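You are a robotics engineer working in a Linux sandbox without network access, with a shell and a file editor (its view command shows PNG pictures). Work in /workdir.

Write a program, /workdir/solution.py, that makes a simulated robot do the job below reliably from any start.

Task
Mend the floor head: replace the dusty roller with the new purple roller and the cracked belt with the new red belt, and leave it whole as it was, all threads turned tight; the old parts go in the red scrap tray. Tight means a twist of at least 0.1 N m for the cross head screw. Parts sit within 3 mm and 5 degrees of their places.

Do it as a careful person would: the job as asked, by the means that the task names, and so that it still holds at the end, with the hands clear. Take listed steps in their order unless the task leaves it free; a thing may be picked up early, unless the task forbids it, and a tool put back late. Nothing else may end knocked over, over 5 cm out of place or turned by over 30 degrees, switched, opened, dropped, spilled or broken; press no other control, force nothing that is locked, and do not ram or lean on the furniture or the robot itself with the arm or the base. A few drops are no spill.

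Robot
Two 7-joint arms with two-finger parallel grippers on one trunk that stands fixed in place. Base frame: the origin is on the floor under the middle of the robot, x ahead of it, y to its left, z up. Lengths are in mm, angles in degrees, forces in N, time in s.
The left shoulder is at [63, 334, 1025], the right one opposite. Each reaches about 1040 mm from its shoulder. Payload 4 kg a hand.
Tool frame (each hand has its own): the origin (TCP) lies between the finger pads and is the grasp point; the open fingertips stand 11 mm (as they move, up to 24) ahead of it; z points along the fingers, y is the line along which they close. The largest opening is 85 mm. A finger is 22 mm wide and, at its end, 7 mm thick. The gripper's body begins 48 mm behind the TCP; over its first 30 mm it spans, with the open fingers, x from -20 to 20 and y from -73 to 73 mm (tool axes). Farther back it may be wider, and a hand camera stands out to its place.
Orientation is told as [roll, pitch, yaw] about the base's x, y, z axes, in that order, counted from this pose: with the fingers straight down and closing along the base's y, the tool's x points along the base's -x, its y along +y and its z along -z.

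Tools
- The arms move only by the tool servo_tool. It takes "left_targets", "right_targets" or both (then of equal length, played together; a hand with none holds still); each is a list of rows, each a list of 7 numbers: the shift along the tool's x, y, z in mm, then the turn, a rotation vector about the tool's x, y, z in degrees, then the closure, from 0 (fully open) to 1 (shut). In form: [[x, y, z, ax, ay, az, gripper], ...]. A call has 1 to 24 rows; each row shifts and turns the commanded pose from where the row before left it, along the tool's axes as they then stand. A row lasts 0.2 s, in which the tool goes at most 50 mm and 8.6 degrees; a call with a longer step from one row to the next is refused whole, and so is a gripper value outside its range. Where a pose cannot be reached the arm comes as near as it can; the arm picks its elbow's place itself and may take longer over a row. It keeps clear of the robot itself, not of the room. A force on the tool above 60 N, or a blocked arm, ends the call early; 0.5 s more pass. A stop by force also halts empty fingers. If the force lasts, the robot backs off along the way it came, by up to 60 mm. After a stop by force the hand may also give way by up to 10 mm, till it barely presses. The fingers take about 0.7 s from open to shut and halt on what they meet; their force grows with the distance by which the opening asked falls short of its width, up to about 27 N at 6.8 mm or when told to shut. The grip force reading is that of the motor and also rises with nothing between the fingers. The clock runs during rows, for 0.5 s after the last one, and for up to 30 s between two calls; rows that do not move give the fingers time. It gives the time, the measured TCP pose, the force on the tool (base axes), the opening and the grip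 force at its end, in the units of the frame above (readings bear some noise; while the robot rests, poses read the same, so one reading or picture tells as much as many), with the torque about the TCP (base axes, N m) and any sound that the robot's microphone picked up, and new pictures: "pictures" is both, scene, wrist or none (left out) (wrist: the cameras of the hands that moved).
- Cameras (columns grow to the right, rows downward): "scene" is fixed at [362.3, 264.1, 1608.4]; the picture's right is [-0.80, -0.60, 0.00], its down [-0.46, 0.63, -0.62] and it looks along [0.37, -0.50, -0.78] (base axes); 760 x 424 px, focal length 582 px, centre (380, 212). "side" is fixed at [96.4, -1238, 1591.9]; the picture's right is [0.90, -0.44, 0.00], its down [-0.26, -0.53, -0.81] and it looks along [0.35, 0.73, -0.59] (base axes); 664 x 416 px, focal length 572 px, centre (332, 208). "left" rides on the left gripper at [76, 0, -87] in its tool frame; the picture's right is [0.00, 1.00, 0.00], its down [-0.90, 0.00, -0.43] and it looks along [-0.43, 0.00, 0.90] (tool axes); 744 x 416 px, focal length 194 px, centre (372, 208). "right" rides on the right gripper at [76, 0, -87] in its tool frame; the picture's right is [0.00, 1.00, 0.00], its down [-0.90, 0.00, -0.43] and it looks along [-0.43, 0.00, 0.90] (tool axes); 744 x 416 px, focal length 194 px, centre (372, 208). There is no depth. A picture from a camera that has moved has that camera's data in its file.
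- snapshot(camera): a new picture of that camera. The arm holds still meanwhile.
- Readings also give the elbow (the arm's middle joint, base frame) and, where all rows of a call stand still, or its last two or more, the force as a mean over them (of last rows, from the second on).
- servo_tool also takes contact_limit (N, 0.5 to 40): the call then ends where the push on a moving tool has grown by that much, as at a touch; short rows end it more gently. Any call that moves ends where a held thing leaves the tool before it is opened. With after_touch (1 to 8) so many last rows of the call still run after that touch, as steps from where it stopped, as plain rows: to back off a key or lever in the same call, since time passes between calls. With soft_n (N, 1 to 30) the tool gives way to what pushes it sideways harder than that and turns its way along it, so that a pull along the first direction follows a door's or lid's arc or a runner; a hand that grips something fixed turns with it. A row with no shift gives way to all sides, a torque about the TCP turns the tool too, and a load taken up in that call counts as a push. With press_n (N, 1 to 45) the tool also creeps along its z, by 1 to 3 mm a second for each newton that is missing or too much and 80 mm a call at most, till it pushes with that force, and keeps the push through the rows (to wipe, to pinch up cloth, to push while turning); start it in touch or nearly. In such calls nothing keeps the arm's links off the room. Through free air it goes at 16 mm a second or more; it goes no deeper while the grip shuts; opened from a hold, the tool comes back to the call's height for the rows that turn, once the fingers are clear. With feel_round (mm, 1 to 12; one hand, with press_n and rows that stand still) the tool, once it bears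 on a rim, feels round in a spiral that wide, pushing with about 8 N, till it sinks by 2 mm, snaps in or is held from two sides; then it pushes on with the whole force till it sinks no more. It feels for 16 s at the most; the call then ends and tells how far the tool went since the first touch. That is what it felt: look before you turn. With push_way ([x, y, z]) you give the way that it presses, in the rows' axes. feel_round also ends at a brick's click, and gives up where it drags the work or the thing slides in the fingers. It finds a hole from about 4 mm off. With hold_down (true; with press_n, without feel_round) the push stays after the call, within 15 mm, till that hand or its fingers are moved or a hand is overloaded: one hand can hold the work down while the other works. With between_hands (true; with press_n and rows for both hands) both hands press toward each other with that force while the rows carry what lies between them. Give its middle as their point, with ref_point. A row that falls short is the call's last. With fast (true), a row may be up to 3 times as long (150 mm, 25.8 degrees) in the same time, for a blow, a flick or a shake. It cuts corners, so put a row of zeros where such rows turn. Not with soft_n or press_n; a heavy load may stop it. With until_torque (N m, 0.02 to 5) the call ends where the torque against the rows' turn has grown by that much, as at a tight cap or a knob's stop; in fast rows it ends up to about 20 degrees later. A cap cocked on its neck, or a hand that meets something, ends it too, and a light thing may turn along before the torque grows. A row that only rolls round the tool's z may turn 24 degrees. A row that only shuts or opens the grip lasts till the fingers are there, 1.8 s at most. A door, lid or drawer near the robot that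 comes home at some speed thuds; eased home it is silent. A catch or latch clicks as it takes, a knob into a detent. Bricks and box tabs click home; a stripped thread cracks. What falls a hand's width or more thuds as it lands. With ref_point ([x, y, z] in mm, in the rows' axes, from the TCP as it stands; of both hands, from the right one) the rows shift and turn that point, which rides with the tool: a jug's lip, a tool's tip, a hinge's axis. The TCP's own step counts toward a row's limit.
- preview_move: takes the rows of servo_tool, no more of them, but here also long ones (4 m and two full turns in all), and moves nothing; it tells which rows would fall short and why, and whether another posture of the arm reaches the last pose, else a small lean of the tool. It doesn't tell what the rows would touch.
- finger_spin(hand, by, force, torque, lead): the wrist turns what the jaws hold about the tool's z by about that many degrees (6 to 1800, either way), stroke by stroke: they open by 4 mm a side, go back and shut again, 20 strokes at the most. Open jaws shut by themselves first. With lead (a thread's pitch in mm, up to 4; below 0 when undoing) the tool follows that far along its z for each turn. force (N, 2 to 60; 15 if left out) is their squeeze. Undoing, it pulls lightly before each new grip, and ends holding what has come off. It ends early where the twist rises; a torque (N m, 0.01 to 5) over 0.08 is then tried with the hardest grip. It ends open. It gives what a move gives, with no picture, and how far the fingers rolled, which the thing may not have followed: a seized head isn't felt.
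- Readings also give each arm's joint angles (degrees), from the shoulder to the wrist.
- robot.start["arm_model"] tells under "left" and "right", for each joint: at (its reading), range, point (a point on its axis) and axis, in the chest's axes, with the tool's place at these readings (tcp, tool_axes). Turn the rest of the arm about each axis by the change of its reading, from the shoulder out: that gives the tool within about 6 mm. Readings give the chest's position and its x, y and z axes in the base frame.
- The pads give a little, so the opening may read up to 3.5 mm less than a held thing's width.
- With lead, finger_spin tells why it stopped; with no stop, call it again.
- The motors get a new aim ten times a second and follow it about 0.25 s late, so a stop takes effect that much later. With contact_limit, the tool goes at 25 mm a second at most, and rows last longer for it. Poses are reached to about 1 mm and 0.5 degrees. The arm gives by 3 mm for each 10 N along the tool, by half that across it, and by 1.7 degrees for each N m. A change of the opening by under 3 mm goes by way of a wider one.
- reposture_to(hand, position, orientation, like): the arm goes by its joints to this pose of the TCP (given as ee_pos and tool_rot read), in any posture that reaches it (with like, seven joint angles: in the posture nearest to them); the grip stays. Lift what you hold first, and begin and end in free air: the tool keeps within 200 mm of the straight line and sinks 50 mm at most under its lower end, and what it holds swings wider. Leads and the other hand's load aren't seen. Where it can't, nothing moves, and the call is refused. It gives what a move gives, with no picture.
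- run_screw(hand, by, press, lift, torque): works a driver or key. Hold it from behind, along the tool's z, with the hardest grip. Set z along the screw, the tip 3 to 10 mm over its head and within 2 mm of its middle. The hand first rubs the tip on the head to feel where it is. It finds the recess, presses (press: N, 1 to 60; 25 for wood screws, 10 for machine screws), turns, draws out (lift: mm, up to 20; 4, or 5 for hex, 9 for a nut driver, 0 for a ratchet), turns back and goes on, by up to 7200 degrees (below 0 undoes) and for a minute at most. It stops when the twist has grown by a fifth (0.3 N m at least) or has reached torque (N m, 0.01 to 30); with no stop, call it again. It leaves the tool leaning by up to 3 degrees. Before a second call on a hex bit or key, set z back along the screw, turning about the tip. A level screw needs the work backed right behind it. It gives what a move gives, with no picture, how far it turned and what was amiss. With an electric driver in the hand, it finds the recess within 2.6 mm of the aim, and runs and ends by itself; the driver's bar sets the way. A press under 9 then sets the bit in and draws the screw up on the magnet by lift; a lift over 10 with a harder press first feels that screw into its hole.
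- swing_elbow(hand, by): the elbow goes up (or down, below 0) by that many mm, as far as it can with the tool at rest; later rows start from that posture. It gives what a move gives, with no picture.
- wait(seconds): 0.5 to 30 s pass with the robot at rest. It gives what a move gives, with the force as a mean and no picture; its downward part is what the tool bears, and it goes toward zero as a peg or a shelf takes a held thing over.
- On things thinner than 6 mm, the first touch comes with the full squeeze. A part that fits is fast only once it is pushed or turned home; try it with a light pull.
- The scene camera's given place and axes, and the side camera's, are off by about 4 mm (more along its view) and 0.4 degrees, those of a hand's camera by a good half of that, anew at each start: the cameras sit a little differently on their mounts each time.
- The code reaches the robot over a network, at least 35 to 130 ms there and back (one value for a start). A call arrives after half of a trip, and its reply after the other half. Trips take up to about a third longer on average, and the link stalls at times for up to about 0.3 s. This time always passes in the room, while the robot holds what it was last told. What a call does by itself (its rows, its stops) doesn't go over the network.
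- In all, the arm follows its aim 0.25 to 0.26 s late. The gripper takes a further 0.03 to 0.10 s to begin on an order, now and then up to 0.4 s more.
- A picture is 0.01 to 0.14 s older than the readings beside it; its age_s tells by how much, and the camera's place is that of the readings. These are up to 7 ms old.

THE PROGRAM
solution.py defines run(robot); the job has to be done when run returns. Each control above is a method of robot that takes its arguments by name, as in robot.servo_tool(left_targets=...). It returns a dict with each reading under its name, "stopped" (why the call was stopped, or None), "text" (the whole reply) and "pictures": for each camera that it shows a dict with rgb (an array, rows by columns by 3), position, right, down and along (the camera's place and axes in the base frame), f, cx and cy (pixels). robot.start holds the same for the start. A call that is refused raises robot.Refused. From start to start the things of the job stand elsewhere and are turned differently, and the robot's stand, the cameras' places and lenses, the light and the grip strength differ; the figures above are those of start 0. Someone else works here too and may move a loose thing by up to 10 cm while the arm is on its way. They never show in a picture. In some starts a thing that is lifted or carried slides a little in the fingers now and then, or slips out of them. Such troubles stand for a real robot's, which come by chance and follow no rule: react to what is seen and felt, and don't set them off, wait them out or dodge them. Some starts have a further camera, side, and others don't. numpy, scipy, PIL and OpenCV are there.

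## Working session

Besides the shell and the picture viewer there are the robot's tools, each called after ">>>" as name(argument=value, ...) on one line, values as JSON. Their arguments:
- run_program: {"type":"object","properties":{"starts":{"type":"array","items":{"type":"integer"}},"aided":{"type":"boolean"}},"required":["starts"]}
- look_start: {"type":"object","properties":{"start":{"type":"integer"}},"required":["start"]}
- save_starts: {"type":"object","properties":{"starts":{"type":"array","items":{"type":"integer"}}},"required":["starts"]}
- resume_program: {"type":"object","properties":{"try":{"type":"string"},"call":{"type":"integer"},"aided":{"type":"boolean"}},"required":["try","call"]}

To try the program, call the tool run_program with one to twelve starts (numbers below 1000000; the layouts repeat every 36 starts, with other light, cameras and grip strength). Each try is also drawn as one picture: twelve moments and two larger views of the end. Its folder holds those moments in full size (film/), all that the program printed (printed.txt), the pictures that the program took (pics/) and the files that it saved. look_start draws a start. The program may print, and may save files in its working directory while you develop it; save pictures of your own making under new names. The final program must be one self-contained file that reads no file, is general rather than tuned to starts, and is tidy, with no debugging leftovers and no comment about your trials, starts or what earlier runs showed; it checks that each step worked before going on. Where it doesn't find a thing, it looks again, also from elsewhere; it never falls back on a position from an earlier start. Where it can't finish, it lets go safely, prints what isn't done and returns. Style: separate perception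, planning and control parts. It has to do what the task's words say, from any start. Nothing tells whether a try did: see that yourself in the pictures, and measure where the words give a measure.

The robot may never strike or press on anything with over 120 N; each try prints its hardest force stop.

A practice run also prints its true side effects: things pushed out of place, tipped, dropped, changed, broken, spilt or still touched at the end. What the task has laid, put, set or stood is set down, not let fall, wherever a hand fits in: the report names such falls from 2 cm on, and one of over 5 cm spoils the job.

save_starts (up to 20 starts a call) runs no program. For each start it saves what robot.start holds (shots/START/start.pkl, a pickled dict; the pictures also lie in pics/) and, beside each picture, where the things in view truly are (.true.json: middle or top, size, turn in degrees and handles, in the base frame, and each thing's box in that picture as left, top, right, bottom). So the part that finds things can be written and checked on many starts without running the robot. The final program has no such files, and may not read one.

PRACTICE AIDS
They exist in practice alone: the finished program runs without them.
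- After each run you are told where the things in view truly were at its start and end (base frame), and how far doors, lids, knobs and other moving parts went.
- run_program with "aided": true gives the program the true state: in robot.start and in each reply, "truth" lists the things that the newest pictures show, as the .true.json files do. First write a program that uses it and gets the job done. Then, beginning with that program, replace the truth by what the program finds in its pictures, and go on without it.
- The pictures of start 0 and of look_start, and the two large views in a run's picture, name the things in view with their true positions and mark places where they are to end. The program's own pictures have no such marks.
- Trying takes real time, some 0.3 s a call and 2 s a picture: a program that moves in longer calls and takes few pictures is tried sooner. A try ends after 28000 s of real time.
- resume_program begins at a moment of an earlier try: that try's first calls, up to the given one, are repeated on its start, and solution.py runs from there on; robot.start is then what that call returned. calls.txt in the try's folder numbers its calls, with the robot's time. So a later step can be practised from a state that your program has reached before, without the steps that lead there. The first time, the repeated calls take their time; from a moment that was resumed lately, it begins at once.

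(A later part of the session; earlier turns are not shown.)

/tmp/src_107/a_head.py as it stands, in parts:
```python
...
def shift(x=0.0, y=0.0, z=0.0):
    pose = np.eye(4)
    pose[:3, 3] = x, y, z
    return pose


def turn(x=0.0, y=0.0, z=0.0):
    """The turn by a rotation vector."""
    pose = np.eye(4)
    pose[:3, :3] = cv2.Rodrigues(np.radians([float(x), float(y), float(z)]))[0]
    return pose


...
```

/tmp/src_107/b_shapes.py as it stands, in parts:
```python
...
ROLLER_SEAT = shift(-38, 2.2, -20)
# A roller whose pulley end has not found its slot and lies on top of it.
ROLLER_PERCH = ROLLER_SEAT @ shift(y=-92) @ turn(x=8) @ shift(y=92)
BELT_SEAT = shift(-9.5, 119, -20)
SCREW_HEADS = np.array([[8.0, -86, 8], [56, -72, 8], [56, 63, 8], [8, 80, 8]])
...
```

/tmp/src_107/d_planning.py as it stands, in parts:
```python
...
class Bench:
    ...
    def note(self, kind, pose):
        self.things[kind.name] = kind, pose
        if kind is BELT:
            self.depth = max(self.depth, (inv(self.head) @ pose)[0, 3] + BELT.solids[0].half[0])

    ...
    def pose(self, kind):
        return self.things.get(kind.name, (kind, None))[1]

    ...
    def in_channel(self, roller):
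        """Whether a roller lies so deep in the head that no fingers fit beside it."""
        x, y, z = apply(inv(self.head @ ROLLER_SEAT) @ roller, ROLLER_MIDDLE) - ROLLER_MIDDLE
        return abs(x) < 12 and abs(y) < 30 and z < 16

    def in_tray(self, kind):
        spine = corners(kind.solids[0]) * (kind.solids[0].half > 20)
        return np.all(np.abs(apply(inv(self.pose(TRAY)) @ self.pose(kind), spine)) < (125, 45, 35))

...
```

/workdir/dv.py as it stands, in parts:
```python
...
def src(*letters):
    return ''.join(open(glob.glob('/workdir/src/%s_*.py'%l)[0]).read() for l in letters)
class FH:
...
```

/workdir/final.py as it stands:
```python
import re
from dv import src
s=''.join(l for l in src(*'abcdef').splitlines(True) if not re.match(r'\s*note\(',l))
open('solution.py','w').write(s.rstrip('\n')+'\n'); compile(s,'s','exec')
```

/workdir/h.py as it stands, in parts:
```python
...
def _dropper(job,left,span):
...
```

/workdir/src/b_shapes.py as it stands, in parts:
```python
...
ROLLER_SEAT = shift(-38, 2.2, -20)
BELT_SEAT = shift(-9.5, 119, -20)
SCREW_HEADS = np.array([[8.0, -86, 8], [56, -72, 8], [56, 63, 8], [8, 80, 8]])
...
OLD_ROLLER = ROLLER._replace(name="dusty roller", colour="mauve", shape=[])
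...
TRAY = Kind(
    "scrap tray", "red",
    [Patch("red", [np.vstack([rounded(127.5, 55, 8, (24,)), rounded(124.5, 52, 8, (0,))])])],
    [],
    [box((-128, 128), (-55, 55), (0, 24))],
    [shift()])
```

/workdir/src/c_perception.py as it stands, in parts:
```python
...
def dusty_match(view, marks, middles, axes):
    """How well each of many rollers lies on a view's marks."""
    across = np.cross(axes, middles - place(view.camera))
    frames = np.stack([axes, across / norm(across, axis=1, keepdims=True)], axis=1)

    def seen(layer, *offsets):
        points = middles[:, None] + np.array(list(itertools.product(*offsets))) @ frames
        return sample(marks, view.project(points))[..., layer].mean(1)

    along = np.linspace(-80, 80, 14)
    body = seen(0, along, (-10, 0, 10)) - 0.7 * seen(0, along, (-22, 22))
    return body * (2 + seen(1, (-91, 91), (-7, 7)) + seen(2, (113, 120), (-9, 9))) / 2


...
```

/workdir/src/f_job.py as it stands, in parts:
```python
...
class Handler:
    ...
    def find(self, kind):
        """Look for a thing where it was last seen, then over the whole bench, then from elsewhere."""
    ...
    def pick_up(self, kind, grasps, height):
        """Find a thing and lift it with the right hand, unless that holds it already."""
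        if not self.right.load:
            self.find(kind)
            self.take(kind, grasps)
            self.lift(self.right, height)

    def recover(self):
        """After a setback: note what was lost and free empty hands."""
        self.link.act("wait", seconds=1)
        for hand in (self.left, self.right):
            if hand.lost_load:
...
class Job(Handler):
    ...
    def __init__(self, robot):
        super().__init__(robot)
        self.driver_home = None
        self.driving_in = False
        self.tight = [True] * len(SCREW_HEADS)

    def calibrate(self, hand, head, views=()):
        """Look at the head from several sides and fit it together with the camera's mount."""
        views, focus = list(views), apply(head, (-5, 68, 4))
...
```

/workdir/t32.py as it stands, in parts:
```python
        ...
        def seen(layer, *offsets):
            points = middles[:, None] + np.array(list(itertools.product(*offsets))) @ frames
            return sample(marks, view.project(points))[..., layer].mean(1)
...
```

```bash
cd /workdir && python - <<'E'
def rep(f,a,b):
    p='/workdir/src/'+f; s=open(p).read(); assert s.count(a)==1,(f,a,s.count(a)); open(p,'w').write(s.replace(a,b))
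rep('c_perception.py','''    return body * (2 + seen(1, (-91, 91), (-7, 7)) + seen(2, (113, 120), (-9, 9))) / 2
''','''    pulley = seen(2, (116, 122), (-11, 0, 11)) - seen(2, (119,), (-20, 20))
    return np.maximum(body, 0) * (1 + seen(1, (-91, 91), (-7, 7)) / 2 + 3 * pulley)
''')
rep('f_job.py','''        if not self.right.load:
            self.find(TRAY)
            if self.bench.pose(OLD_ROLLER) is None:
                self.bench.note(OLD_ROLLER, self.bench.head @ ROLLER_SEAT)
            else:
                self.bench.fallen.add(OLD_ROLLER.name)
                self.find(OLD_ROLLER)
            if self.bench.in_tray(OLD_ROLLER):
''','''        """A roller that is in the head, or has fallen back into it, is felt for where its slots may hold it."""
        bench = self.bench
        if not self.right.load:
            self.find(TRAY)
            if OLD_ROLLER.name not in bench.fallen or bench.in_channel(shift(z=-7) @ self.find(OLD_ROLLER)):
                bench.note(OLD_ROLLER, bench.head @ next(self.old_roller_places))
            if bench.in_tray(OLD_ROLLER):
''')
rep('f_job.py','''        self.tight = [True] * len(SCREW_HEADS)

    def calibrate''','''        self.tight = [True] * len(SCREW_HEADS)
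        self.old_roller_places = itertools.cycle((ROLLER_SEAT, ROLLER_PERCH))

    def calibrate''')
rep('b_shapes.py','''BELT_SEAT = shift''','''# A roller whose pulley end has not found its slot and lies on top of it.
ROLLER_PERCH = ROLLER_SEAT @ shift(y=-92) @ turn(x=8) @ shift(y=92)
BELT_SEAT = shift''')
E
cat >> h.py <<'E'

def drops3(job,S):
    _dropper(job,{OLD_ROLLER.name:1},{OLD_ROLLER.name:(8,36)})
    return S
E
sed -i 's/^VAR=.*/VAR=[0]/; s/G\[.dusty_match.\]=mk(\*v); //' t32.py; timeout 200 python t32.py; python mk.py 14:drops3 7
```

```text
108_401 [ 637 -447  744] | -2.5  0.7 -0.5 s-0.06
108_426 [ 681 -653  749] |  3.5  4.0 -0.3 s0.13
108_397 [ 669 -446  754] | -1.9  1.6  3.7 s0.20
108_400 [ 646 -256  787] |  1.8  0.5  3.8 s0.01
108_402 [ 590 -501  743] | 32.1 -0.1  2.1 s-0.12
108_410 [ 622 -416  764] | -0.1  1.3  0.2 s0.30
108_422 [ 647 -247  780] |  1.0  2.0 -4.4 s0.31
108_424 [ 636 -298  791] |  0.4  1.7 -1.4 s0.14
108_403 [ 647 -244  779] |  0.2  2.3  1.0 s0.31
109_401 [ 647 -303  760] |  2.7 -0.7  1.3 s-0.00
109_422 [ 647 -253  760] |  2.9  1.0  2.5 s-0.02
109_426 [ 647 -303  760] |  1.6 -0.5  1.2 s-0.01
109_426 [ 647 -304  760] |  1.1 -0.7  1.6 s0.00
109_426 [ 651 -654  742] |  4.1  0.4  1.9 s-0.05
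109_402 [ 647 -253  760] |  1.7  1.5  0.8 s-0.00
109_402 [ 678 -492  739] |  3.9  0.1 -3.7 s0.02
109_406 [ 647 -253  760] |  0.4 -1.0  3.1 s0.05
109_406 [ 647 -253  774] |  2.4 -0.4  2.4 s0.15
109_410 [ 647 -253  760] |  1.2  1.6  2.4 s-0.02
```

>>> run_program(starts=[401,422,424,426,427,397,400,402,403,410,405,406], aided=true)

```text
start 401: the program ran to its end; ended at 737 s after 411 calls; force stops 0; side effects: none; picture: runs/110_start401/film.png
truly, at the start (base frame, mm): purple roller middle [552.0, -298.0, 743.0], turned -90.0 degrees; red belt middle [584.0, -485.0, 741.0], turned -90.0 degrees; yellow belt cover middle [685.0, -196.0, 767.0], turned -90.0 degrees; grey sole plate middle [685.0, -313.0, 786.0], turned -90.0 degrees; cross head screw middle [693.0, -238.0, 781.0], turned -90.0 degrees; cross head screw middle [693.0, -404.0, 781.0], turned -90.0 degrees; cross head screw middle [741.0, -255.0, 781.0], turned -90.0 degrees; cross head screw middle [741.0, -390.0, 781.0], turned -90.0 degrees; dusty roller middle [647.0, -303.0, 760.0], turned -90.0 degrees; scrap top [658.0, -620.0, 724.0], turned -90.0 degrees; electric cross screwdriver middle [829.0, -510.0, 879.0], turned -90.0 degrees; red scrap tray middle [658.0, -620.0, 732.0], turned -90.0 degrees; way bar (green end pushed in: it drives in; red: o middle [834.0, -510.0, 828.0], slid to -5.0 (shut -5.0, open 5.0); yellow bristle strip middle [610.0, -775.0, 785.0], turned -90.0 degrees; address label middle [713.0, 200.0, 795.0], turned -90.0 degrees; green bristle strip middle [660.0, -775.0, 785.0], turned -90.0 degrees
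truly, at the end (base frame, mm): purple roller middle [647.0, -303.0, 760.0], turned -90.0 degrees; red belt middle [676.0, -198.0, 760.0], turned -88.0 degrees; yellow belt cover middle [686.0, -196.0, 767.0], turned -90.0 degrees; grey sole plate middle [793.0, -325.0, 787.0], turned -86.0 degrees; cross head screw middle [794.0, -249.0, 783.0], turned -157.0 degrees; cross head screw middle [807.0, -415.0, 776.0], turned -89.0 degrees; cross head screw middle [839.0, -262.0, 763.0], turned 128.0 degrees; cross head screw middle [849.0, -397.0, 757.0], turned -132.0 degrees; dusty roller middle [664.0, -645.0, 743.0], turned 176.0 degrees; cracked belt middle [659.0, -582.0, 736.0], turned -90.0 degrees; scrap top [659.0, -621.0, 724.0], turned -90.0 degrees; electric cross screwdriver middle [830.0, -511.0, 879.0], turned -90.0 degrees; way bar (green end pushed in: it drives in; red: o middle [834.0, -511.0, 828.0], slid to -5.0 (shut -5.0, open 5.0); leaflet middle [895.0, -214.0, 868.0], turned -85.0 degrees; electric cross screwdriver shaft middle [828.0, -510.0, 775.0], turned to 11378.5 degrees (shut 0.0, open 360.0); red scrap tray middle [659.0, -621.0, 732.0], turned -90.0 degrees
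truly, parts that move: way bar (green end pushed in: it drives in; red: o slides from -5 (shut) to 5 (open) mm: -5 at the start, -5 to -5 on the way, -5 at the end; blue mailer right front ear turns from 90 (shut) to 0 (open) degrees: -0 at the start, -0 to -0 on the way, -0 at the end; blue mailer right outer wall turns from 90 (shut) to 0 (open) degrees: -0 at the start, -0 to -0 on the way, -0 at the end; blue mailer right wall top turns from 90 (shut) to 0 (open) degrees: 0 at the start, 0 to 0 on the way, 0 at the end; blue mailer front wall turns from 90 (shut) to 0 (open) degrees: 0 at the start, 0 to 0 on the way, 0 at the end; blue mailer right inner wall turns from 90 (shut) to 0 (open) degrees: 0 at the start, 0 to 0 on the way, 0 at the end; electric cross screwdriver shaft turns from 0 (shut) to 360 (open) degrees: 0 at the start, 0 to 11378.5 on the way, 11378.5 at the end
FAILED ['10:sole plate is out of reach', '10:sole plate is out of reach']

start 422: the program ran to its end; ended at 836 s after 447 calls; force stops 0; side effects: none; picture: runs/110_start422/film.png
truly, at the start (base frame, mm): purple roller middle [552.0, -248.0, 743.0], turned -90.0 degrees; red belt middle [584.0, -435.0, 741.0], turned -90.0 degrees; yellow belt cover middle [685.0, -146.0, 767.0], turned -90.0 degrees; grey sole plate middle [685.0, -263.0, 786.0], turned -90.0 degrees; cross head screw middle [693.0, -188.0, 781.0], turned -90.0 degrees; cross head screw middle [693.0, -354.0, 781.0], turned -90.0 degrees; cross head screw middle [741.0, -205.0, 781.0], turned -90.0 degrees; dusty roller middle [647.0, -253.0, 760.0], turned -90.0 degrees; scrap top [658.0, -570.0, 724.0], turned -90.0 degrees; yellow bristle strip middle [610.0, -725.0,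 785.0], turned -90.0 degrees; green bristle strip middle [660.0, -725.0, 785.0], turned -90.0 degrees; red scrap tray middle [658.0, -570.0, 732.0], turned -90.0 degrees; electric cross screwdriver middle [829.0, -460.0, 879.0], turned -90.0 degrees; green bristle strip middle [710.0, -725.0, 785.0], turned -90.0 degrees; way bar (green end pushed in: it drives in; red: o middle [834.0, -460.0, 828.0], slid to -5.0 (shut -5.0, open 5.0); yellow bristle strip middle [760.0, -725.0, 785.0], turned -90.0 degrees
truly, at the end (base frame, mm): purple roller middle [647.0, -253.0, 760.0], turned -90.0 degrees; red belt middle [676.0, -149.0, 760.0], turned -90.0 degrees; yellow belt cover middle [686.0, -146.0, 767.0], turned -90.0 degrees; grey sole plate middle [685.0, -263.0, 786.0], turned -90.0 degrees; cross head screw middle [693.0, -188.0, 781.0], turned 110.0 degrees; cross head screw middle [693.0, -354.0, 781.0], turned 43.0 degrees; cross head screw middle [741.0, -205.0, 781.0], turned 32.0 degrees; dusty roller middle [664.0, -587.0, 743.0], turned -179.0 degrees; cracked belt middle [658.0, -541.0, 737.0], turned -90.0 degrees; scrap top [658.0, -569.0, 724.0], turned -90.0 degrees; blue mailer right front ear middle [476.0, 461.0, 721.0], turned to -0.0 degrees (shut 90.0, open 0.0); blue mailer right wall top middle [560.0, 415.0, 721.0], turned to 0.0 degrees (shut 90.0, open 0.0); blue mailer right inner wall middle [560.0, 381.0, 721.0], turned to 0.0 degrees (shut 90.0, open 0.0); blue mailer right outer wall middle [560.0, 450.0, 721.0], turned to -0.0 degrees (shut 90.0, open 0.0); electric cross screwdriver middle [831.0, -458.0, 879.0], turned -89.0 degrees; red scrap tray middle [658.0, -569.0, 732.0], turned -90.0 degrees
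truly, parts that move: way bar (green end pushed in: it drives in; red: o slides from -5 (shut) to 5 (open) mm: -5 at the start, -5 to 5 on the way, 5 at the end; blue mailer right front ear turns from 90 (shut) to 0 (open) degrees: -0 at the start, -0 to -0 on the way, -0 at the end; blue mailer right wall top turns from 90 (shut) to 0 (open) degrees: 0 at the start, 0 to 0 on the way, 0 at the end; blue mailer right inner wall turns from 90 (shut) to 0 (open) degrees: 0 at the start, 0 to 0 on the way, 0 at the end; blue mailer right outer wall turns from 90 (shut) to 0 (open) degrees: -0 at the start, -0 to -0 on the way, -0 at the end; electric cross screwdriver shaft turns from 0 (shut) to 360 (open) degrees: 0 at the start, 0 to 11669.3 on the way, 4564.7 at the end; blue mailer front wall turns from 90 (shut) to 0 (open) degrees: 0 at the start, 0 to 0 on the way, 0 at the end
ok 1

start 424: the program ran to its end; ended at 873 s after 459 calls; force stops 0; side effects: none; picture: runs/110_start424/film.png
truly, at the start (base frame, mm): purple roller middle [552.0, -298.0, 743.0], turned -90.0 degrees; red belt middle [584.0, -485.0, 741.0], turned -90.0 degrees; yellow belt cover middle [685.0, -196.0, 767.0], turned -90.0 degrees; grey sole plate middle [685.0, -313.0, 786.0], turned -90.0 degrees; dusty roller middle [647.0, -303.0, 760.0], turned -90.0 degrees; scrap top [658.0, -620.0, 724.0], turned -90.0 degrees; electric cross screwdriver middle [829.0, -510.0, 879.0], turned -90.0 degrees; red scrap tray middle [658.0, -620.0, 732.0], turned -90.0 degrees; address label middle [713.0, 200.0, 795.0], turned -90.0 degrees
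truly, at the end (base frame, mm): purple roller middle [647.0, -304.0, 760.0], turned -90.0 degrees; red belt middle [675.0, -199.0, 760.0], turned -90.0 degrees; yellow belt cover middle [685.0, -196.0, 767.0], turned -90.0 degrees; grey sole plate middle [685.0, -313.0, 786.0], turned -90.0 degrees; cross head screw middle [693.0, -238.0, 781.0], turned 136.0 degrees; dusty roller middle [650.0, -637.0, 743.0], turned -1.0 degrees; cracked belt middle [658.0, -595.0, 737.0], turned -90.0 degrees; scrap top [658.0, -622.0, 724.0], turned -90.0 degrees; blue mailer right front ear middle [477.0, 411.0, 721.0], turned to -0.0 degrees (shut 90.0, open 0.0); blue mailer right outer wall middle [560.0, 400.0, 721.0], turned to -0.0 degrees (shut 90.0, open 0.0); blue mailer right wall top middle [560.0, 365.0, 721.0], turned to 0.0 degrees (shut 90.0, open 0.0); blue mailer front wall middle [475.0, 530.0, 721.0], turned to 0.0 degrees (shut 90.0, open 0.0); blue mailer right inner wall middle [560.0, 331.0, 721.0], turned to 0.0 degrees (shut 90.0, open 0.0); electric cross screwdriver middle [827.0, -508.0, 879.0], turned -90.0 degrees; blue mailer middle [560.0, 530.0, 721.0], turned -90.0 degrees; red scrap tray middle [658.0, -622.0, 732.0], turned -90.0 degrees
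truly, parts that move: blue mailer right front ear turns from 90 (shut) to 0 (open) degrees: -0 at the start, -0 to -0 on the way, -0 at the end; blue mailer right outer wall turns from 90 (shut) to 0 (open) degrees: -0 at the start, -0 to -0 on the way, -0 at the end; blue mailer right wall top turns from 90 (shut) to 0 (open) degrees: 0 at the start, 0 to 0 on the way, 0 at the end; blue mailer front wall turns from 90 (shut) to 0 (open) degrees: 0 at the start, 0 to 0 on the way, 0 at the end; blue mailer right inner wall turns from 90 (shut) to 0 (open) degrees: 0 at the start, 0 to 0 on the way, 0 at the end; blue mailer right back ear turns from 90 (shut) to 0 (open) degrees: 0 at the start, 0 to 0 on the way, 0 at the end; blue mailer back wall turns from 90 (shut) to 0 (open) degrees: -0 at the start, -0 to -0 on the way, -0 at the end; electric cross screwdriver shaft turns from 0 (shut) to 360 (open) degrees: 0 at the start, 0 to 11615.7 on the way, 4362 at the end
ok 1

start 426: the program ran to its end; ended at 1036 s after 570 calls; force stops 0; side effects: fh scrap was dropped, not set down; picture: runs/110_start426/film.png
truly, at the start (base frame, mm): purple roller middle [552.0, -298.0, 743.0], turned -90.0 degrees; red belt middle [584.0, -485.0, 741.0], turned -90.0 degrees; yellow belt cover middle [685.0, -196.0, 767.0], turned -90.0 degrees; grey sole plate middle [685.0, -313.0, 786.0], turned -90.0 degrees; cross head screw middle [693.0, -238.0, 781.0], turned -90.0 degrees; cross head screw middle [741.0, -255.0, 781.0], turned -90.0 degrees; dusty roller middle [647.0, -303.0, 760.0], turned -90.0 degrees; scrap top [658.0, -620.0, 724.0], turned -90.0 degrees; red scrap tray middle [658.0, -620.0, 732.0], turned -90.0 degrees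; yellow bristle strip middle [610.0, -775.0, 785.0], turned -90.0 degrees; electric cross screwdriver middle [829.0, -510.0, 879.0], turned -90.0 degrees; green bristle strip middle [660.0, -775.0, 785.0], turned -90.0 degrees; way bar (green end pushed in: it drives in; red: o middle [834.0, -510.0, 828.0], slid to -5.0 (shut -5.0, open 5.0); green bristle strip middle [710.0, -775.0, 785.0], turned -90.0 degrees; electric cross screwdriver shaft middle [828.0, -510.0, 775.0], turned to 0.0 degrees (shut 0.0, open 360.0); yellow bristle strip middle [760.0, -775.0, 785.0], turned -90.0 degrees
truly, at the end (base frame, mm): purple roller middle [647.0, -304.0, 760.0], turned -90.0 degrees; red belt middle [675.0, -199.0, 760.0], turned -89.0 degrees; yellow belt cover middle [685.0, -196.0, 767.0], turned -90.0 degrees; grey sole plate middle [685.0, -314.0, 786.0], turned -90.0 degrees; cross head screw middle [693.0, -238.0, 781.0], turned 176.0 degrees; cross head screw middle [741.0, -255.0, 781.0], turned -22.0 degrees; dusty roller middle [676.0, -657.0, 743.0], turned 18.0 degrees; cracked belt middle [668.0, -619.0, 728.0], turned 111.0 degrees; scrap top [679.0, -637.0, 724.0], turned -70.0 degrees; blue mailer right front ear middle [477.0, 411.0, 721.0], turned to -0.0 degrees (shut 90.0, open 0.0); blue mailer right outer wall middle [560.0, 400.0, 721.0], turned to -0.0 degrees (shut 90.0, open 0.0); blue mailer right wall top middle [560.0, 365.0, 721.0], turned to 0.0 degrees (shut 90.0, open 0.0); blue mailer front wall middle [475.0, 530.0, 721.0], turned to 0.0 degrees (shut 90.0, open 0.0); blue mailer right inner wall middle [560.0, 331.0, 721.0], turned to 0.0 degrees (shut 90.0, open 0.0); electric cross screwdriver middle [828.0, -512.0, 879.0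], turned -90.0 degrees; blue mailer middle [560.0, 530.0, 721.0], turned -90.0 degrees
truly, parts that move: way bar (green end pushed in: it drives in; red: o slides from -5 (shut) to 5 (open) mm: -5 at the start, -5 to 5 on the way, 5 at the end; electric cross screwdriver shaft turns from 0 (shut) to 360 (open) degrees: 0 at the start, 0 to 11764.8 on the way, 4796.8 at the end; blue mailer right front ear turns from 90 (shut) to 0 (open) degrees: -0 at the start, -0 to -0 on the way, -0 at the end; blue mailer right outer wall turns from 90 (shut) to 0 (open) degrees: -0 at the start, -0 to -0 on the way, -0 at the end; blue mailer right wall top turns from 90 (shut) to 0 (open) degrees: 0 at the start, 0 to 0 on the way, 0 at the end; blue mailer front wall turns from 90 (shut) to 0 (open) degrees: 0 at the start, 0 to 0 on the way, 0 at the end; blue mailer right inner wall turns from 90 (shut) to 0 (open) degrees: 0 at the start, 0 to 0 on the way, 0 at the end
ok 5

start 427: the program ran to its end; ended at 939 s after 504 calls; force stops 0; side effects: none; picture: runs/110_start427/film.png
truly, at the start (base frame, mm): purple roller middle [552.0, -248.0, 743.0], turned -90.0 degrees; red belt middle [584.0, -435.0, 741.0], turned -90.0 degrees; yellow belt cover middle [685.0, -146.0, 767.0], turned -90.0 degrees; grey sole plate middle [685.0, -263.0, 786.0], turned -90.0 degrees; dusty roller middle [647.0, -253.0, 760.0], turned -90.0 degrees; scrap top [658.0, -570.0, 724.0], turned -90.0 degrees; electric cross screwdriver middle [829.0, -460.0, 879.0], turned -90.0 degrees; red scrap tray middle [658.0, -570.0, 732.0], turned -90.0 degrees; yellow bristle strip middle [610.0, -725.0, 785.0], turned -90.0 degrees; address label middle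 [713.0, 250.0, 795.0], turned -90.0 degrees; way bar (green end pushed in: it drives in; red: o middle [834.0, -460.0, 828.0], slid to -5.0 (shut -5.0, open 5.0); leaflet middle [903.0, -100.0, 868.0], turned -91.0 degrees; green bristle strip middle [660.0, -725.0, 785.0], turned -90.0 degrees
truly, at the end (base frame, mm): purple roller middle [647.0, -254.0, 760.0], turned -90.0 degrees; red belt middle [675.0, -149.0, 760.0], turned -90.0 degrees; yellow belt cover middle [685.0, -146.0, 767.0], turned -90.0 degrees; grey sole plate middle [685.0, -263.0, 786.0], turned -90.0 degrees; cross head screw middle [693.0, -188.0, 781.0], turned -38.0 degrees; dusty roller middle [661.0, -584.0, 742.0], turned -180.0 degrees; cracked belt middle [659.0, -547.0, 737.0], turned -90.0 degrees; scrap top [659.0, -570.0, 724.0], turned -90.0 degrees; blue mailer right front ear middle [477.0, 461.0, 721.0], turned to -0.0 degrees (shut 90.0, open 0.0); blue mailer right wall top middle [560.0, 415.0, 721.0], turned to 0.0 degrees (shut 90.0, open 0.0); blue mailer right inner wall middle [560.0, 381.0, 721.0], turned to 0.0 degrees (shut 90.0, open 0.0); blue mailer right outer wall middle [560.0, 450.0, 721.0], turned to -0.0 degrees (shut 90.0, open 0.0); electric cross screwdriver middle [829.0, -460.0, 879.0], turned -90.0 degrees; red scrap tray middle [659.0, -570.0, 732.0], turned -90.0 degrees; blue mailer front wall middle [475.0, 580.0, 721.0], turned to 0.0 degrees (shut 90.0, open 0.0); yellow bristle strip middle [610.0, -725.0, 785.0], turned -90.0 degrees
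truly, parts that move: way bar (green end pushed in: it drives in; red: o slides from -5 (shut) to 5 (open) mm: -5 at the start, -5 to 5 on the way, 5 at the end; blue mailer right front ear turns from 90 (shut) to 0 (open) degrees: -0 at the start, -0 to -0 on the way, -0 at the end; blue mailer right wall top turns from 90 (shut) to 0 (open) degrees: 0 at the start, 0 to 0 on the way, 0 at the end; blue mailer right inner wall turns from 90 (shut) to 0 (open) degrees: 0 at the start, 0 to 0 on the way, 0 at the end; blue mailer right outer wall turns from 90 (shut) to 0 (open) degrees: -0 at the start, -0 to -0 on the way, -0 at the end; blue mailer front wall turns from 90 (shut) to 0 (open) degrees: 0 at the start, 0 to 0 on the way, 0 at the end; blue mailer right back ear turns from 90 (shut) to 0 (open) degrees: 0 at the start, 0 to 0 on the way, 0 at the end; electric cross screwdriver shaft turns from 0 (shut) to 360 (open) degrees: 0 at the start, 0 to 11450.3 on the way, 3117.2 at the end
ok 4

start 397: the program ran to its end; ended at 882 s after 471 calls; force stops 0; side effects: none; picture: runs/110_start397/film.png
truly, at the start (base frame, mm): purple roller middle [552.0, -248.0, 743.0], turned -90.0 degrees; red belt middle [619.0, -402.0, 733.0], turned 72.0 degrees; yellow belt cover middle [685.0, -146.0, 767.0], turned -90.0 degrees; grey sole plate middle [685.0, -263.0, 786.0], turned -90.0 degrees; dusty roller middle [647.0, -253.0, 760.0], turned -90.0 degrees; scrap top [658.0, -570.0, 724.0], turned -90.0 degrees; red scrap tray middle [658.0, -570.0, 732.0], turned -90.0 degrees; electric cross screwdriver middle [829.0, -460.0, 879.0], turned -90.0 degrees; yellow bristle strip middle [610.0, -725.0, 785.0], turned -90.0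 degrees; green bristle strip middle [660.0, -725.0, 785.0], turned -90.0 degrees
truly, at the end (base frame, mm): purple roller middle [647.0, -253.0, 760.0], turned -90.0 degrees; red belt middle [677.0, -149.0, 760.0], turned -89.0 degrees; yellow belt cover middle [685.0, -146.0, 767.0], turned -90.0 degrees; grey sole plate middle [685.0, -263.0, 786.0], turned -90.0 degrees; cross head screw middle [693.0, -188.0, 781.0], turned 159.0 degrees; dusty roller middle [661.0, -594.0, 742.0], turned 1.0 degrees; cracked belt middle [659.0, -549.0, 737.0], turned -88.0 degrees; scrap top [659.0, -576.0, 724.0], turned -89.0 degrees; blue mailer right front ear middle [476.0, 461.0, 721.0], turned to -0.0 degrees (shut 90.0, open 0.0); blue mailer right wall top middle [560.0, 415.0, 721.0], turned to 0.0 degrees (shut 90.0, open 0.0); blue mailer right inner wall middle [560.0, 381.0, 721.0], turned to 0.0 degrees (shut 90.0, open 0.0); blue mailer right outer wall middle [560.0, 450.0, 721.0], turned to -0.0 degrees (shut 90.0, open 0.0); electric cross screwdriver middle [830.0, -460.0, 879.0], turned -90.0 degrees; red scrap tray middle [659.0, -576.0, 732.0], turned -89.0 degrees; yellow bristle strip middle [610.0, -725.0, 785.0], turned -90.0 degrees; blue mailer front wall middle [475.0, 580.0, 721.0], turned to 0.0 degrees (shut 90.0, open 0.0)
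truly, parts that move: blue mailer right front ear turns from 90 (shut) to 0 (open) degrees: -0 at the start, -0 to -0 on the way, -0 at the end; blue mailer right wall top turns from 90 (shut) to 0 (open) degrees: 0 at the start, 0 to 0 on the way, 0 at the end; blue mailer right inner wall turns from 90 (shut) to 0 (open) degrees: 0 at the start, 0 to 0 on the way, 0 at the end; blue mailer right outer wall turns from 90 (shut) to 0 (open) degrees: -0 at the start, -0 to -0 on the way, -0 at the end; blue mailer front wall turns from 90 (shut) to 0 (open) degrees: 0 at the start, 0 to 0 on the way, 0 at the end; blue mailer right back ear turns from 90 (shut) to 0 (open) degrees: 0 at the start, 0 to 0 on the way, 0 at the end; way bar (green end pushed in: it drives in; red: o slides from -5 (shut) to 5 (open) mm: -5 at the start, -5 to 5 on the way, 5 at the end; electric cross screwdriver shaft turns from 0 (shut) to 360 (open) degrees: 0 at the start, 0 to 11573.5 on the way, 4478.1 at the end
ok 1

start 400: the program ran to its end; ended at 1038 s after 530 calls; force stops 0; side effects: none; picture: runs/110_start400/film.png
truly, at the start (base frame, mm): purple roller middle [552.0, -248.0, 743.0], turned -90.0 degrees; red belt middle [544.0, -407.0, 733.0], turned 82.0 degrees; yellow belt cover middle [685.0, -146.0, 767.0], turned -90.0 degrees; grey sole plate middle [685.0, -263.0, 786.0], turned -90.0 degrees; dusty roller middle [647.0, -253.0, 760.0], turned -90.0 degrees; scrap top [658.0, -570.0, 724.0], turned -90.0 degrees; red scrap tray middle [658.0, -570.0, 732.0], turned -90.0 degrees; address label middle [713.0, 250.0, 795.0], turned -90.0 degrees; yellow bristle strip middle [610.0, -725.0, 785.0], turned -90.0 degrees;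 electric cross screwdriver middle [829.0, -460.0, 879.0], turned -90.0 degrees; green bristle strip middle [660.0, -725.0, 785.0], turned -90.0 degrees; label feeder middle [761.0, 250.0, 757.0], turned -90.0 degrees; blue mailer right inner wall middle [560.0, 381.0, 721.0], turned to 0.0 degrees (shut 90.0, open 0.0); green bristle strip middle [710.0, -725.0, 785.0], turned -90.0 degrees
truly, at the end (base frame, mm): purple roller middle [647.0, -254.0, 760.0], turned -90.0 degrees; red belt middle [676.0, -148.0, 760.0], turned -89.0 degrees; yellow belt cover middle [685.0, -146.0, 767.0], turned -90.0 degrees; grey sole plate middle [685.0, -263.0, 786.0], turned -90.0 degrees; cross head screw middle [693.0, -188.0, 781.0], turned -42.0 degrees; dusty roller middle [659.0, -589.0, 743.0], turned 180.0 degrees; cracked belt middle [658.0, -544.0, 737.0], turned -89.0 degrees; scrap top [658.0, -573.0, 724.0], turned -90.0 degrees; blue mailer right front ear middle [477.0, 461.0, 721.0], turned to -0.0 degrees (shut 90.0, open 0.0); blue mailer right wall top middle [560.0, 415.0, 721.0], turned to 0.0 degrees (shut 90.0, open 0.0); blue mailer right inner wall middle [560.0, 381.0, 721.0], turned to 0.0 degrees (shut 90.0, open 0.0); blue mailer right outer wall middle [560.0, 450.0, 721.0], turned to -0.0 degrees (shut 90.0, open 0.0); electric cross screwdriver middle [829.0, -459.0, 879.0], turned -90.0 degrees; red scrap tray middle [658.0, -573.0, 732.0], turned -90.0 degrees; yellow bristle strip middle [610.0, -725.0, 785.0], turned -90.0 degrees; blue mailer front wall middle [475.0, 580.0, 721.0], turned to 0.0 degrees (shut 90.0, open 0.0)
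truly, parts that move: blue mailer right inner wall turns from 90 (shut) to 0 (open) degrees: 0 at the start, 0 to 0 on the way, 0 at the end; blue mailer right front ear turns from 90 (shut) to 0 (open) degrees: -0 at the start, -0 to -0 on the way, -0 at the end; blue mailer right wall top turns from 90 (shut) to 0 (open) degrees: 0 at the start, 0 to 0 on the way, 0 at the end; blue mailer right outer wall turns from 90 (shut) to 0 (open) degrees: -0 at the start, -0 to -0 on the way, -0 at the end; blue mailer front wall turns from 90 (shut) to 0 (open) degrees: 0 at the start, 0 to 0 on the way, 0 at the end; blue mailer right back ear turns from 90 (shut) to 0 (open) degrees: 0 at the start, 0 to 0 on the way, 0 at the end; way bar (green end pushed in: it drives in; red: o slides from -5 (shut) to 5 (open) mm: -5 at the start, -5 to 5 on the way, 5 at the end; electric cross screwdriver shaft turns from 0 (shut) to 360 (open) degrees: 0 at the start, 0 to 13777.5 on the way, 6736.8 at the end
ok 2

start 402: the program ran to its end; ended at 950 s after 491 calls; force stops 0; side effects: none; picture: runs/110_start402/film.png
truly, at the start (base frame, mm): purple roller middle [552.0, -248.0, 743.0], turned -90.0 degrees; red belt middle [535.0, -479.0, 724.0], turned -5.0 degrees; yellow belt cover middle [685.0, -146.0, 767.0], turned -90.0 degrees; grey sole plate middle [685.0, -263.0, 786.0], turned -90.0 degrees; cross head screw middle [693.0, -188.0, 781.0], turned -90.0 degrees; cross head screw middle [693.0, -354.0, 781.0], turned -90.0 degrees; dusty roller middle [647.0, -253.0, 760.0], turned -90.0 degrees; scrap top [658.0, -570.0, 724.0], turned -90.0 degrees; electric cross screwdriver middle [829.0, -460.0, 879.0], turned -90.0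 degrees; red scrap tray middle [658.0, -570.0, 732.0], turned -90.0 degrees; address label middle [713.0, 250.0, 795.0], turned -90.0 degrees; way bar (green end pushed in: it drives in; red: o middle [834.0, -460.0, 828.0], slid to -5.0 (shut -5.0, open 5.0); yellow bristle strip middle [610.0, -725.0, 785.0], turned -90.0 degrees; green bristle strip middle [660.0, -725.0, 785.0], turned -90.0 degrees
truly, at the end (base frame, mm): purple roller middle [647.0, -254.0, 760.0], turned -90.0 degrees; red belt middle [676.0, -149.0, 760.0], turned -90.0 degrees; yellow belt cover middle [685.0, -146.0, 767.0], turned -90.0 degrees; grey sole plate middle [685.0, -263.0, 786.0], turned -90.0 degrees; cross head screw middle [693.0, -188.0, 781.0], turned -112.0 degrees; cross head screw middle [693.0, -354.0, 781.0], turned 0.0 degrees; dusty roller middle [658.0, -615.0, 742.0], turned 5.0 degrees; cracked belt middle [667.0, -580.0, 728.0], turned 97.0 degrees; scrap top [656.0, -590.0, 724.0], turned -90.0 degrees; blue mailer right front ear middle [477.0, 461.0, 721.0], turned to -0.0 degrees (shut 90.0, open 0.0); blue mailer right wall top middle [560.0, 415.0, 721.0], turned to 0.0 degrees (shut 90.0, open 0.0); blue mailer right inner wall middle [560.0, 381.0, 721.0], turned to 0.0 degrees (shut 90.0, open 0.0); blue mailer right outer wall middle [560.0, 450.0, 721.0], turned to -0.0 degrees (shut 90.0, open 0.0); electric cross screwdriver middle [827.0, -462.0, 879.0], turned -77.0 degrees; yellow bristle strip middle [610.0, -725.0, 785.0], turned -90.0 degrees; red scrap tray middle [656.0, -590.0, 732.0], turned -90.0 degrees
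truly, parts that move: way bar (green end pushed in: it drives in; red: o slides from -5 (shut) to 5 (open) mm: -5 at the start, -5 to 5 on the way, 5 at the end; blue mailer right front ear turns from 90 (shut) to 0 (open) degrees: -0 at the start, -0 to -0 on the way, -0 at the end; blue mailer right wall top turns from 90 (shut) to 0 (open) degrees: 0 at the start, 0 to 0 on the way, 0 at the end; blue mailer right inner wall turns from 90 (shut) to 0 (open) degrees: 0 at the start, 0 to 0 on the way, 0 at the end; blue mailer right outer wall turns from 90 (shut) to 0 (open) degrees: -0 at the start, -0 to -0 on the way, -0 at the end; blue mailer front wall turns from 90 (shut) to 0 (open) degrees: 0 at the start, 0 to 0 on the way, 0 at the end; electric cross screwdriver shaft turns from 0 (shut) to 360 (open) degrees: 0 at the start, 0 to 13458.9 on the way, 6422.8 at the end; blue mailer right back ear turns from 90 (shut) to 0 (open) degrees: 0 at the start, 0 to 0 on the way, 0 at the end
ok 1

start 403: the program ran to its end; ended at 995 s after 516 calls; force stops 0; side effects: none; picture: runs/110_start403/film.png
truly, at the start (base frame, mm): purple roller middle [552.0, -248.0, 743.0], turned -90.0 degrees; red belt middle [500.0, -442.0, 724.0], turned 11.0 degrees; yellow belt cover middle [685.0, -146.0, 767.0], turned -90.0 degrees; grey sole plate middle [685.0, -263.0, 786.0], turned -90.0 degrees; cross head screw middle [693.0, -188.0, 781.0], turned -90.0 degrees; cross head screw middle [693.0, -354.0, 781.0], turned -90.0 degrees; cross head screw middle [741.0, -205.0, 781.0], turned -90.0 degrees; dusty roller middle [647.0, -253.0, 760.0], turned -90.0 degrees; scrap top [658.0, -570.0, 724.0], turned -90.0 degrees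; yellow bristle strip middle [610.0, -725.0, 785.0], turned -90.0 degrees; red scrap tray middle [658.0, -570.0, 732.0], turned -90.0 degrees; green bristle strip middle [660.0, -725.0, 785.0], turned -90.0 degrees; electric cross screwdriver middle [829.0, -460.0, 879.0], turned -90.0 degrees; green bristle strip middle [710.0, -725.0, 785.0], turned -90.0 degrees; way bar (green end pushed in: it drives in; red: o middle [834.0, -460.0, 828.0], slid to -5.0 (shut -5.0, open 5.0); yellow bristle strip middle [760.0, -725.0, 785.0], turned -90.0 degrees
truly, at the end (base frame, mm): purple roller middle [647.0, -254.0, 760.0], turned -90.0 degrees; red belt middle [676.0, -149.0, 760.0], turned -89.0 degrees; yellow belt cover middle [685.0, -146.0, 767.0], turned -90.0 degrees; grey sole plate middle [685.0, -263.0, 786.0], turned -90.0 degrees; cross head screw middle [693.0, -188.0, 781.0], turned 5.0 degrees; cross head screw middle [693.0, -354.0, 781.0], turned 40.0 degrees; cross head screw middle [741.0, -205.0, 781.0], turned -106.0 degrees; dusty roller middle [664.0, -589.0, 743.0], turned -180.0 degrees; cracked belt middle [659.0, -544.0, 737.0], turned -90.0 degrees; scrap top [658.0, -571.0, 724.0], turned -90.0 degrees; blue mailer right front ear middle [477.0, 461.0, 721.0], turned to -0.0 degrees (shut 90.0, open 0.0); blue mailer right wall top middle [560.0, 415.0, 721.0], turned to 0.0 degrees (shut 90.0, open 0.0); blue mailer right inner wall middle [560.0, 381.0, 721.0], turned to 0.0 degrees (shut 90.0, open 0.0); blue mailer right outer wall middle [560.0, 450.0, 721.0], turned to -0.0 degrees (shut 90.0, open 0.0); electric cross screwdriver middle [825.0, -458.0, 879.0], turned -90.0 degrees; red scrap tray middle [658.0, -571.0, 732.0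], turned -90.0 degrees
truly, parts that move: way bar (green end pushed in: it drives in; red: o slides from -5 (shut) to 5 (open) mm: -5 at the start, -5 to 5 on the way, 5 at the end; blue mailer right front ear turns from 90 (shut) to 0 (open) degrees: -0 at the start, -0 to -0 on the way, -0 at the end; blue mailer right wall top turns from 90 (shut) to 0 (open) degrees: 0 at the start, 0 to 0 on the way, 0 at the end; blue mailer right inner wall turns from 90 (shut) to 0 (open) degrees: 0 at the start, 0 to 0 on the way, 0 at the end; blue mailer right outer wall turns from 90 (shut) to 0 (open) degrees: -0 at the start, -0 to -0 on the way, -0 at the end; electric cross screwdriver shaft turns from 0 (shut) to 360 (open) degrees: 0 at the start, 0 to 11313.7 on the way, 3761.4 at the end; blue mailer front wall turns from 90 (shut) to 0 (open) degrees: 0 at the start, 0 to 0 on the way, 0 at the end
ok 4

start 410: the program ran to its end; ended at 945 s after 501 calls; force stops 0; side effects: fh scrap was pushed out of place; picture: runs/110_start410/film.png
truly, at the start (base frame, mm): purple roller middle [552.0, -248.0, 743.0], turned -90.0 degrees; red belt middle [627.0, -402.0, 733.0], turned -84.0 degrees; yellow belt cover middle [685.0, -146.0, 767.0], turned -90.0 degrees; grey sole plate middle [685.0, -263.0, 786.0], turned -90.0 degrees; dusty roller middle [647.0, -253.0, 760.0], turned -90.0 degrees; scrap top [658.0, -570.0, 724.0], turned -90.0 degrees; electric cross screwdriver middle [829.0, -460.0, 879.0], turned -90.0 degrees; red scrap tray middle [658.0, -570.0, 732.0], turned -90.0 degrees; way bar (green end pushed in: it drives in; red: o middle [834.0, -460.0, 828.0], slid to -5.0 (shut -5.0, open 5.0); address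 label middle [713.0, 250.0, 795.0], turned -90.0 degrees; yellow bristle strip middle [610.0, -725.0, 785.0], turned -90.0 degrees; electric cross screwdriver shaft middle [828.0, -460.0, 775.0], turned to 0.0 degrees (shut 0.0, open 360.0); green bristle strip middle [660.0, -725.0, 785.0], turned -90.0 degrees; leaflet middle [894.0, -168.0, 868.0], turned -87.0 degrees
truly, at the end (base frame, mm): purple roller middle [647.0, -253.0, 760.0], turned -90.0 degrees; red belt middle [677.0, -149.0, 760.0], turned -90.0 degrees; yellow belt cover middle [685.0, -146.0, 767.0], turned -90.0 degrees; grey sole plate middle [685.0, -263.0, 786.0], turned -90.0 degrees; cross head screw middle [693.0, -188.0, 781.0], turned -37.0 degrees; dusty roller middle [706.0, -661.0, 743.0], turned 180.0 degrees; cracked belt middle [705.0, -603.0, 735.0], turned -82.0 degrees; scrap top [714.0, -641.0, 724.0], turned -90.0 degrees; blue mailer right front ear middle [477.0, 461.0, 721.0], turned to -0.0 degrees (shut 90.0, open 0.0); blue mailer right wall top middle [560.0, 415.0, 721.0], turned to 0.0 degrees (shut 90.0, open 0.0); blue mailer right inner wall middle [560.0, 381.0, 721.0], turned to 0.0 degrees (shut 90.0, open 0.0); blue mailer right outer wall middle [560.0, 450.0, 721.0], turned to -0.0 degrees (shut 90.0, open 0.0); electric cross screwdriver middle [829.0, -461.0, 879.0], turned -90.0 degrees; blue mailer front wall middle [475.0, 580.0, 721.0], turned to 0.0 degrees (shut 90.0, open 0.0); yellow bristle strip middle [610.0, -725.0, 785.0], turned -90.0 degrees; blue mailer middle [560.0, 580.0, 721.0], turned -90.0 degrees
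truly, parts that move: way bar (green end pushed in: it drives in; red: o slides from -5 (shut) to 5 (open) mm: -5 at the start, -5 to 5 on the way, 5 at the end; electric cross screwdriver shaft turns from 0 (shut) to 360 (open) degrees: 0 at the start, 0 to 11434.8 on the way, 4416 at the end; blue mailer right front ear turns from 90 (shut) to 0 (open) degrees: -0 at the start, -0 to -0 on the way, -0 at the end; blue mailer right wall top turns from 90 (shut) to 0 (open) degrees: 0 at the start, 0 to 0 on the way, 0 at the end; blue mailer right inner wall turns from 90 (shut) to 0 (open) degrees: 0 at the start, 0 to 0 on the way, 0 at the end; blue mailer right outer wall turns from 90 (shut) to 0 (open) degrees: -0 at the start, -0 to -0 on the way, -0 at the end; blue mailer front wall turns from 90 (shut) to 0 (open) degrees: 0 at the start, 0 to 0 on the way, 0 at the end; blue mailer right back ear turns from 90 (shut) to 0 (open) degrees: 0 at the start, 0 to 0 on the way, 0 at the end
ok 1

start 405: the program ran to its end; ended at 1221 s after 606 calls; force stops 0; side effects: none; picture: runs/110_start405/film.png
truly, at the start (base frame, mm): purple roller middle [552.0, -248.0, 743.0], turned -90.0 degrees; red belt middle [842.0, -364.0, 724.0], turned -87.0 degrees; yellow belt cover middle [685.0, -146.0, 767.0], turned -90.0 degrees; grey sole plate middle [685.0, -263.0, 786.0], turned -90.0 degrees; cross head screw middle [693.0, -188.0, 781.0], turned -90.0 degrees; cross head screw middle [741.0, -205.0, 781.0], turned -90.0 degrees; dusty roller middle [647.0, -253.0, 760.0], turned -90.0 degrees; scrap top [658.0, -570.0, 724.0], turned -90.0 degrees
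truly, at the end (base frame, mm): purple roller middle [647.0, -254.0, 760.0], turned -90.0 degrees; red belt middle [676.0, -149.0, 760.0], turned -89.0 degrees; yellow belt cover middle [685.0, -146.0, 767.0], turned -90.0 degrees; grey sole plate middle [685.0, -264.0, 786.0], turned -90.0 degrees; cross head screw middle [693.0, -188.0, 781.0], turned 103.0 degrees; cross head screw middle [741.0, -205.0, 781.0], turned -32.0 degrees; dusty roller middle [657.0, -586.0, 743.0], turned -179.0 degrees; cracked belt middle [660.0, -544.0, 737.0], turned -89.0 degrees; scrap top [658.0, -570.0, 724.0], turned -90.0 degrees; blue mailer right front ear middle [477.0, 461.0, 721.0], turned to -0.0 degrees (shut 90.0, open 0.0); blue mailer right wall top middle [560.0, 415.0, 721.0], turned to 0.0 degrees (shut 90.0, open 0.0); blue mailer right inner wall middle [560.0, 381.0, 721.0], turned to 0.0 degrees (shut 90.0, open 0.0); blue mailer right outer wall middle [560.0, 450.0, 721.0], turned to -0.0 degrees (shut 90.0, open 0.0); electric cross screwdriver middle [830.0, -459.0, 879.0], turned -91.0 degrees; red scrap tray middle [658.0, -570.0, 732.0], turned -90.0 degrees; yellow bristle strip middle [610.0, -725.0, 785.0], turned -90.0 degrees
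truly, parts that move: blue mailer right front ear turns from 90 (shut) to 0 (open) degrees: -0 at the start, -0 to -0 on the way, -0 at the end; blue mailer right wall top turns from 90 (shut) to 0 (open) degrees: 0 at the start, 0 to 0 on the way, 0 at the end; blue mailer right inner wall turns from 90 (shut) to 0 (open) degrees: 0 at the start, 0 to 0 on the way, 0 at the end; blue mailer right outer wall turns from 90 (shut) to 0 (open) degrees: -0 at the start, -0 to -0 on the way, -0 at the end; blue mailer front wall turns from 90 (shut) to 0 (open) degrees: 0 at the start, 0 to 0 on the way, 0 at the end; blue mailer right back ear turns from 90 (shut) to 0 (open) degrees: 0 at the start, 0 to 0 on the way, 0 at the end; way bar (green end pushed in: it drives in; red: o slides from -5 (shut) to 5 (open) mm: -5 at the start, -5 to 5 on the way, 5 at the end; electric cross screwdriver shaft turns from 0 (shut) to 360 (open) degrees: 0 at the start, 0 to 13038.6 on the way, 5884.2 at the end
ok 2

start 406: the program ran to its end; ended at 870 s after 462 calls; force stops 0; side effects: none; picture: runs/110_start406/film.png
truly, at the start (base frame, mm): purple roller middle [674.0, -68.0, 738.0], turned 6.0 degrees; red belt middle [584.0, -435.0, 741.0], turned -90.0 degrees; yellow belt cover middle [685.0, -146.0, 767.0], turned -90.0 degrees; grey sole plate middle [685.0, -263.0, 786.0], turned -90.0 degrees; dusty roller middle [647.0, -253.0, 760.0], turned -90.0 degrees; scrap top [658.0, -570.0, 724.0], turned -90.0 degrees; electric cross screwdriver middle [829.0, -460.0, 879.0], turned -90.0 degrees; red scrap tray middle [658.0, -570.0, 732.0], turned -90.0 degrees; yellow bristle strip middle [610.0, -725.0, 785.0], turned -90.0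 degrees; address label middle [713.0, 250.0, 795.0], turned -90.0 degrees; green bristle strip middle [660.0, -725.0, 785.0], turned -90.0 degrees; electric cross screwdriver shaft middle [828.0, -460.0, 775.0], turned to 0.0 degrees (shut 0.0, open 360.0); green bristle strip middle [710.0, -725.0, 785.0], turned -90.0 degrees
truly, at the end (base frame, mm): purple roller middle [647.0, -254.0, 760.0], turned -90.0 degrees; red belt middle [676.0, -149.0, 760.0], turned -89.0 degrees; yellow belt cover middle [685.0, -146.0, 767.0], turned -90.0 degrees; grey sole plate middle [685.0, -264.0, 786.0], turned -90.0 degrees; cross head screw middle [693.0, -188.0, 781.0], turned 20.0 degrees; dusty roller middle [659.0, -583.0, 742.0], turned 0.0 degrees; cracked belt middle [659.0, -543.0, 737.0], turned -89.0 degrees; scrap top [658.0, -569.0, 724.0], turned -90.0 degrees; blue mailer right front ear middle [477.0, 461.0, 721.0], turned to -0.0 degrees (shut 90.0, open 0.0); blue mailer right inner wall middle [560.0, 381.0, 721.0], turned to 0.0 degrees (shut 90.0, open 0.0); blue mailer right wall top middle [560.0, 415.0, 721.0], turned to 0.0 degrees (shut 90.0, open 0.0); blue mailer right outer wall middle [560.0, 450.0, 721.0], turned to -0.0 degrees (shut 90.0, open 0.0); electric cross screwdriver middle [830.0, -460.0, 879.0], turned -90.0 degrees; red scrap tray middle [658.0, -569.0, 732.0], turned -90.0 degrees; blue mailer front wall middle [475.0, 580.0, 721.0], turned to 0.0 degrees (shut 90.0, open 0.0); yellow bristle strip middle [610.0, -725.0, 785.0], turned -90.0 degrees
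truly, parts that move: electric cross screwdriver shaft turns from 0 (shut) to 360 (open) degrees: 0 at the start, 0 to 11421.4 on the way, 4337.8 at the end; blue mailer right front ear turns from 90 (shut) to 0 (open) degrees: -0 at the start, -0 to -0 on the way, -0 at the end; blue mailer right wall top turns from 90 (shut) to 0 (open) degrees: 0 at the start, 0 to 0 on the way, 0 at the end; blue mailer right inner wall turns from 90 (shut) to 0 (open) degrees: 0 at the start, 0 to 0 on the way, 0 at the end; blue mailer right outer wall turns from 90 (shut) to 0 (open) degrees: -0 at the start, -0 to -0 on the way, -0 at the end; blue mailer front wall turns from 90 (shut) to 0 (open) degrees: 0 at the start, 0 to 0 on the way, 0 at the end; blue mailer right back ear turns from 90 (shut) to 0 (open) degrees: 0 at the start, 0 to 0 on the way, 0 at the end; way bar (green end pushed in: it drives in; red: o slides from -5 (shut) to 5 (open) mm: -5 at the start, -5 to 5 on the way, 5 at the end
ok 1
```

```bash
cd /workdir && python final.py; for s in 401 422 424 426 427 397 400 402 403 410 405 406; do echo == $s; sed -n '/STEP 6/,$p' runs/110_start$s/log.txt | grep "SPOT dusty\|SETBACK" | grep -v DROP| cut -c1-120 | head -9; done
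```

```text
== 401
SPOT dusty roller [ 640.3 -445.6  743.3] [-2.1 -2.1 92. ] | T [639, -446, 744] 2.0 104
SETBACK something is in the way of the dusty roller
SPOT dusty roller [ 643.  -446.4  743.3] [ 2.3  2.5 94.9] | T [639, -446, 744] 2.0 104
SETBACK the sole plate is out of reach
SETBACK the sole plate is out of reach
SETBACK the sole plate is out of reach
SETBACK the sole plate is out of reach
SETBACK the sole plate is out of reach
SETBACK the sole plate is out of reach
== 422
SPOT dusty roller [ 648.8 -256.1  784.3] [15.7 -0.2 -1.5] | T [647, -250, 780] -90.0 10
== 424
SPOT dusty roller [ 649.6 -301.5  780.6] [18.7 -0.1 -0.8] | T [647, -295, 778] -90.0 12
== 426
SPOT dusty roller [ 633.3 -545.5  738.5] [  0.5  -0.5 -88.8] | T [631, -545, 739] -179.0 146
SPOT dusty roller [ 635.  -545.6  739. ] [ -0.4   0.4 -88.1] | T [631, -545, 739] -179.0 146
SETBACK the scrap tray is not to be seen
SETBACK the scrap tray is not to be seen
SETBACK the scrap tray is not to be seen
SETBACK the dusty roller may not lie in the tray
SPOT dusty roller [ 661.  -653.   777.1] [ -8.7 -11.9 106.7] | T [661, -653, 776] 17.0 160
== 427
SETBACK the dusty roller slipped out of the fingers
SETBACK the dusty roller slipped out of the fingers
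SETBACK the fingers missed the dusty roller
SPOT dusty roller [ 651.8 -253.   779.3] [10.1 -0.2 -2.1] | T [651, -253, 777] -92.0 9
== 397
SPOT dusty roller [ 544.  -418.1  754.9] [-0.  -0.  41.9] | T [546, -418, 752] -48.0 169
== 400
SPOT dusty roller [ 647.8 -249.1  763.2] [-2.   0.  -0.2] | T [647, -253, 760] -90.0 0
SETBACK the fingers missed the dusty roller
SPOT dusty roller [ 648.1 -250.5  763.2] [-1.1 -0.   0. ] | T [647, -253, 760] -90.0 0
== 402
SPOT dusty roller [ 616.3 -423.7  754.9] [ 5.9  0.9 16.7] | T [612, -420, 752] -74.0 11
== 403
SETBACK the dusty roller slipped out of the fingers
SETBACK the dusty roller slipped out of the fingers
SETBACK the fingers missed the dusty roller
SPOT dusty roller [ 648.5 -258.5  786.1] [14.1 -0.  -0.4] | T [647, -252, 780] -90.0 10
== 410
SPOT dusty roller [ 657.7 -499.7  738.9] [ -0.5   0.5 -88.9] | T [653, -498, 739] -179.0 123
== 405
SPOT dusty roller [ 648.2 -460.4  748.5] [  7.9  -5.4 -68.2] | T [645, -461, 750] -158.0 104
== 406
SPOT dusty roller [ 645.7 -249.   776.3] [ 7.1 -0.  -0.2] | T [647, -253, 774] -90.0 7
```

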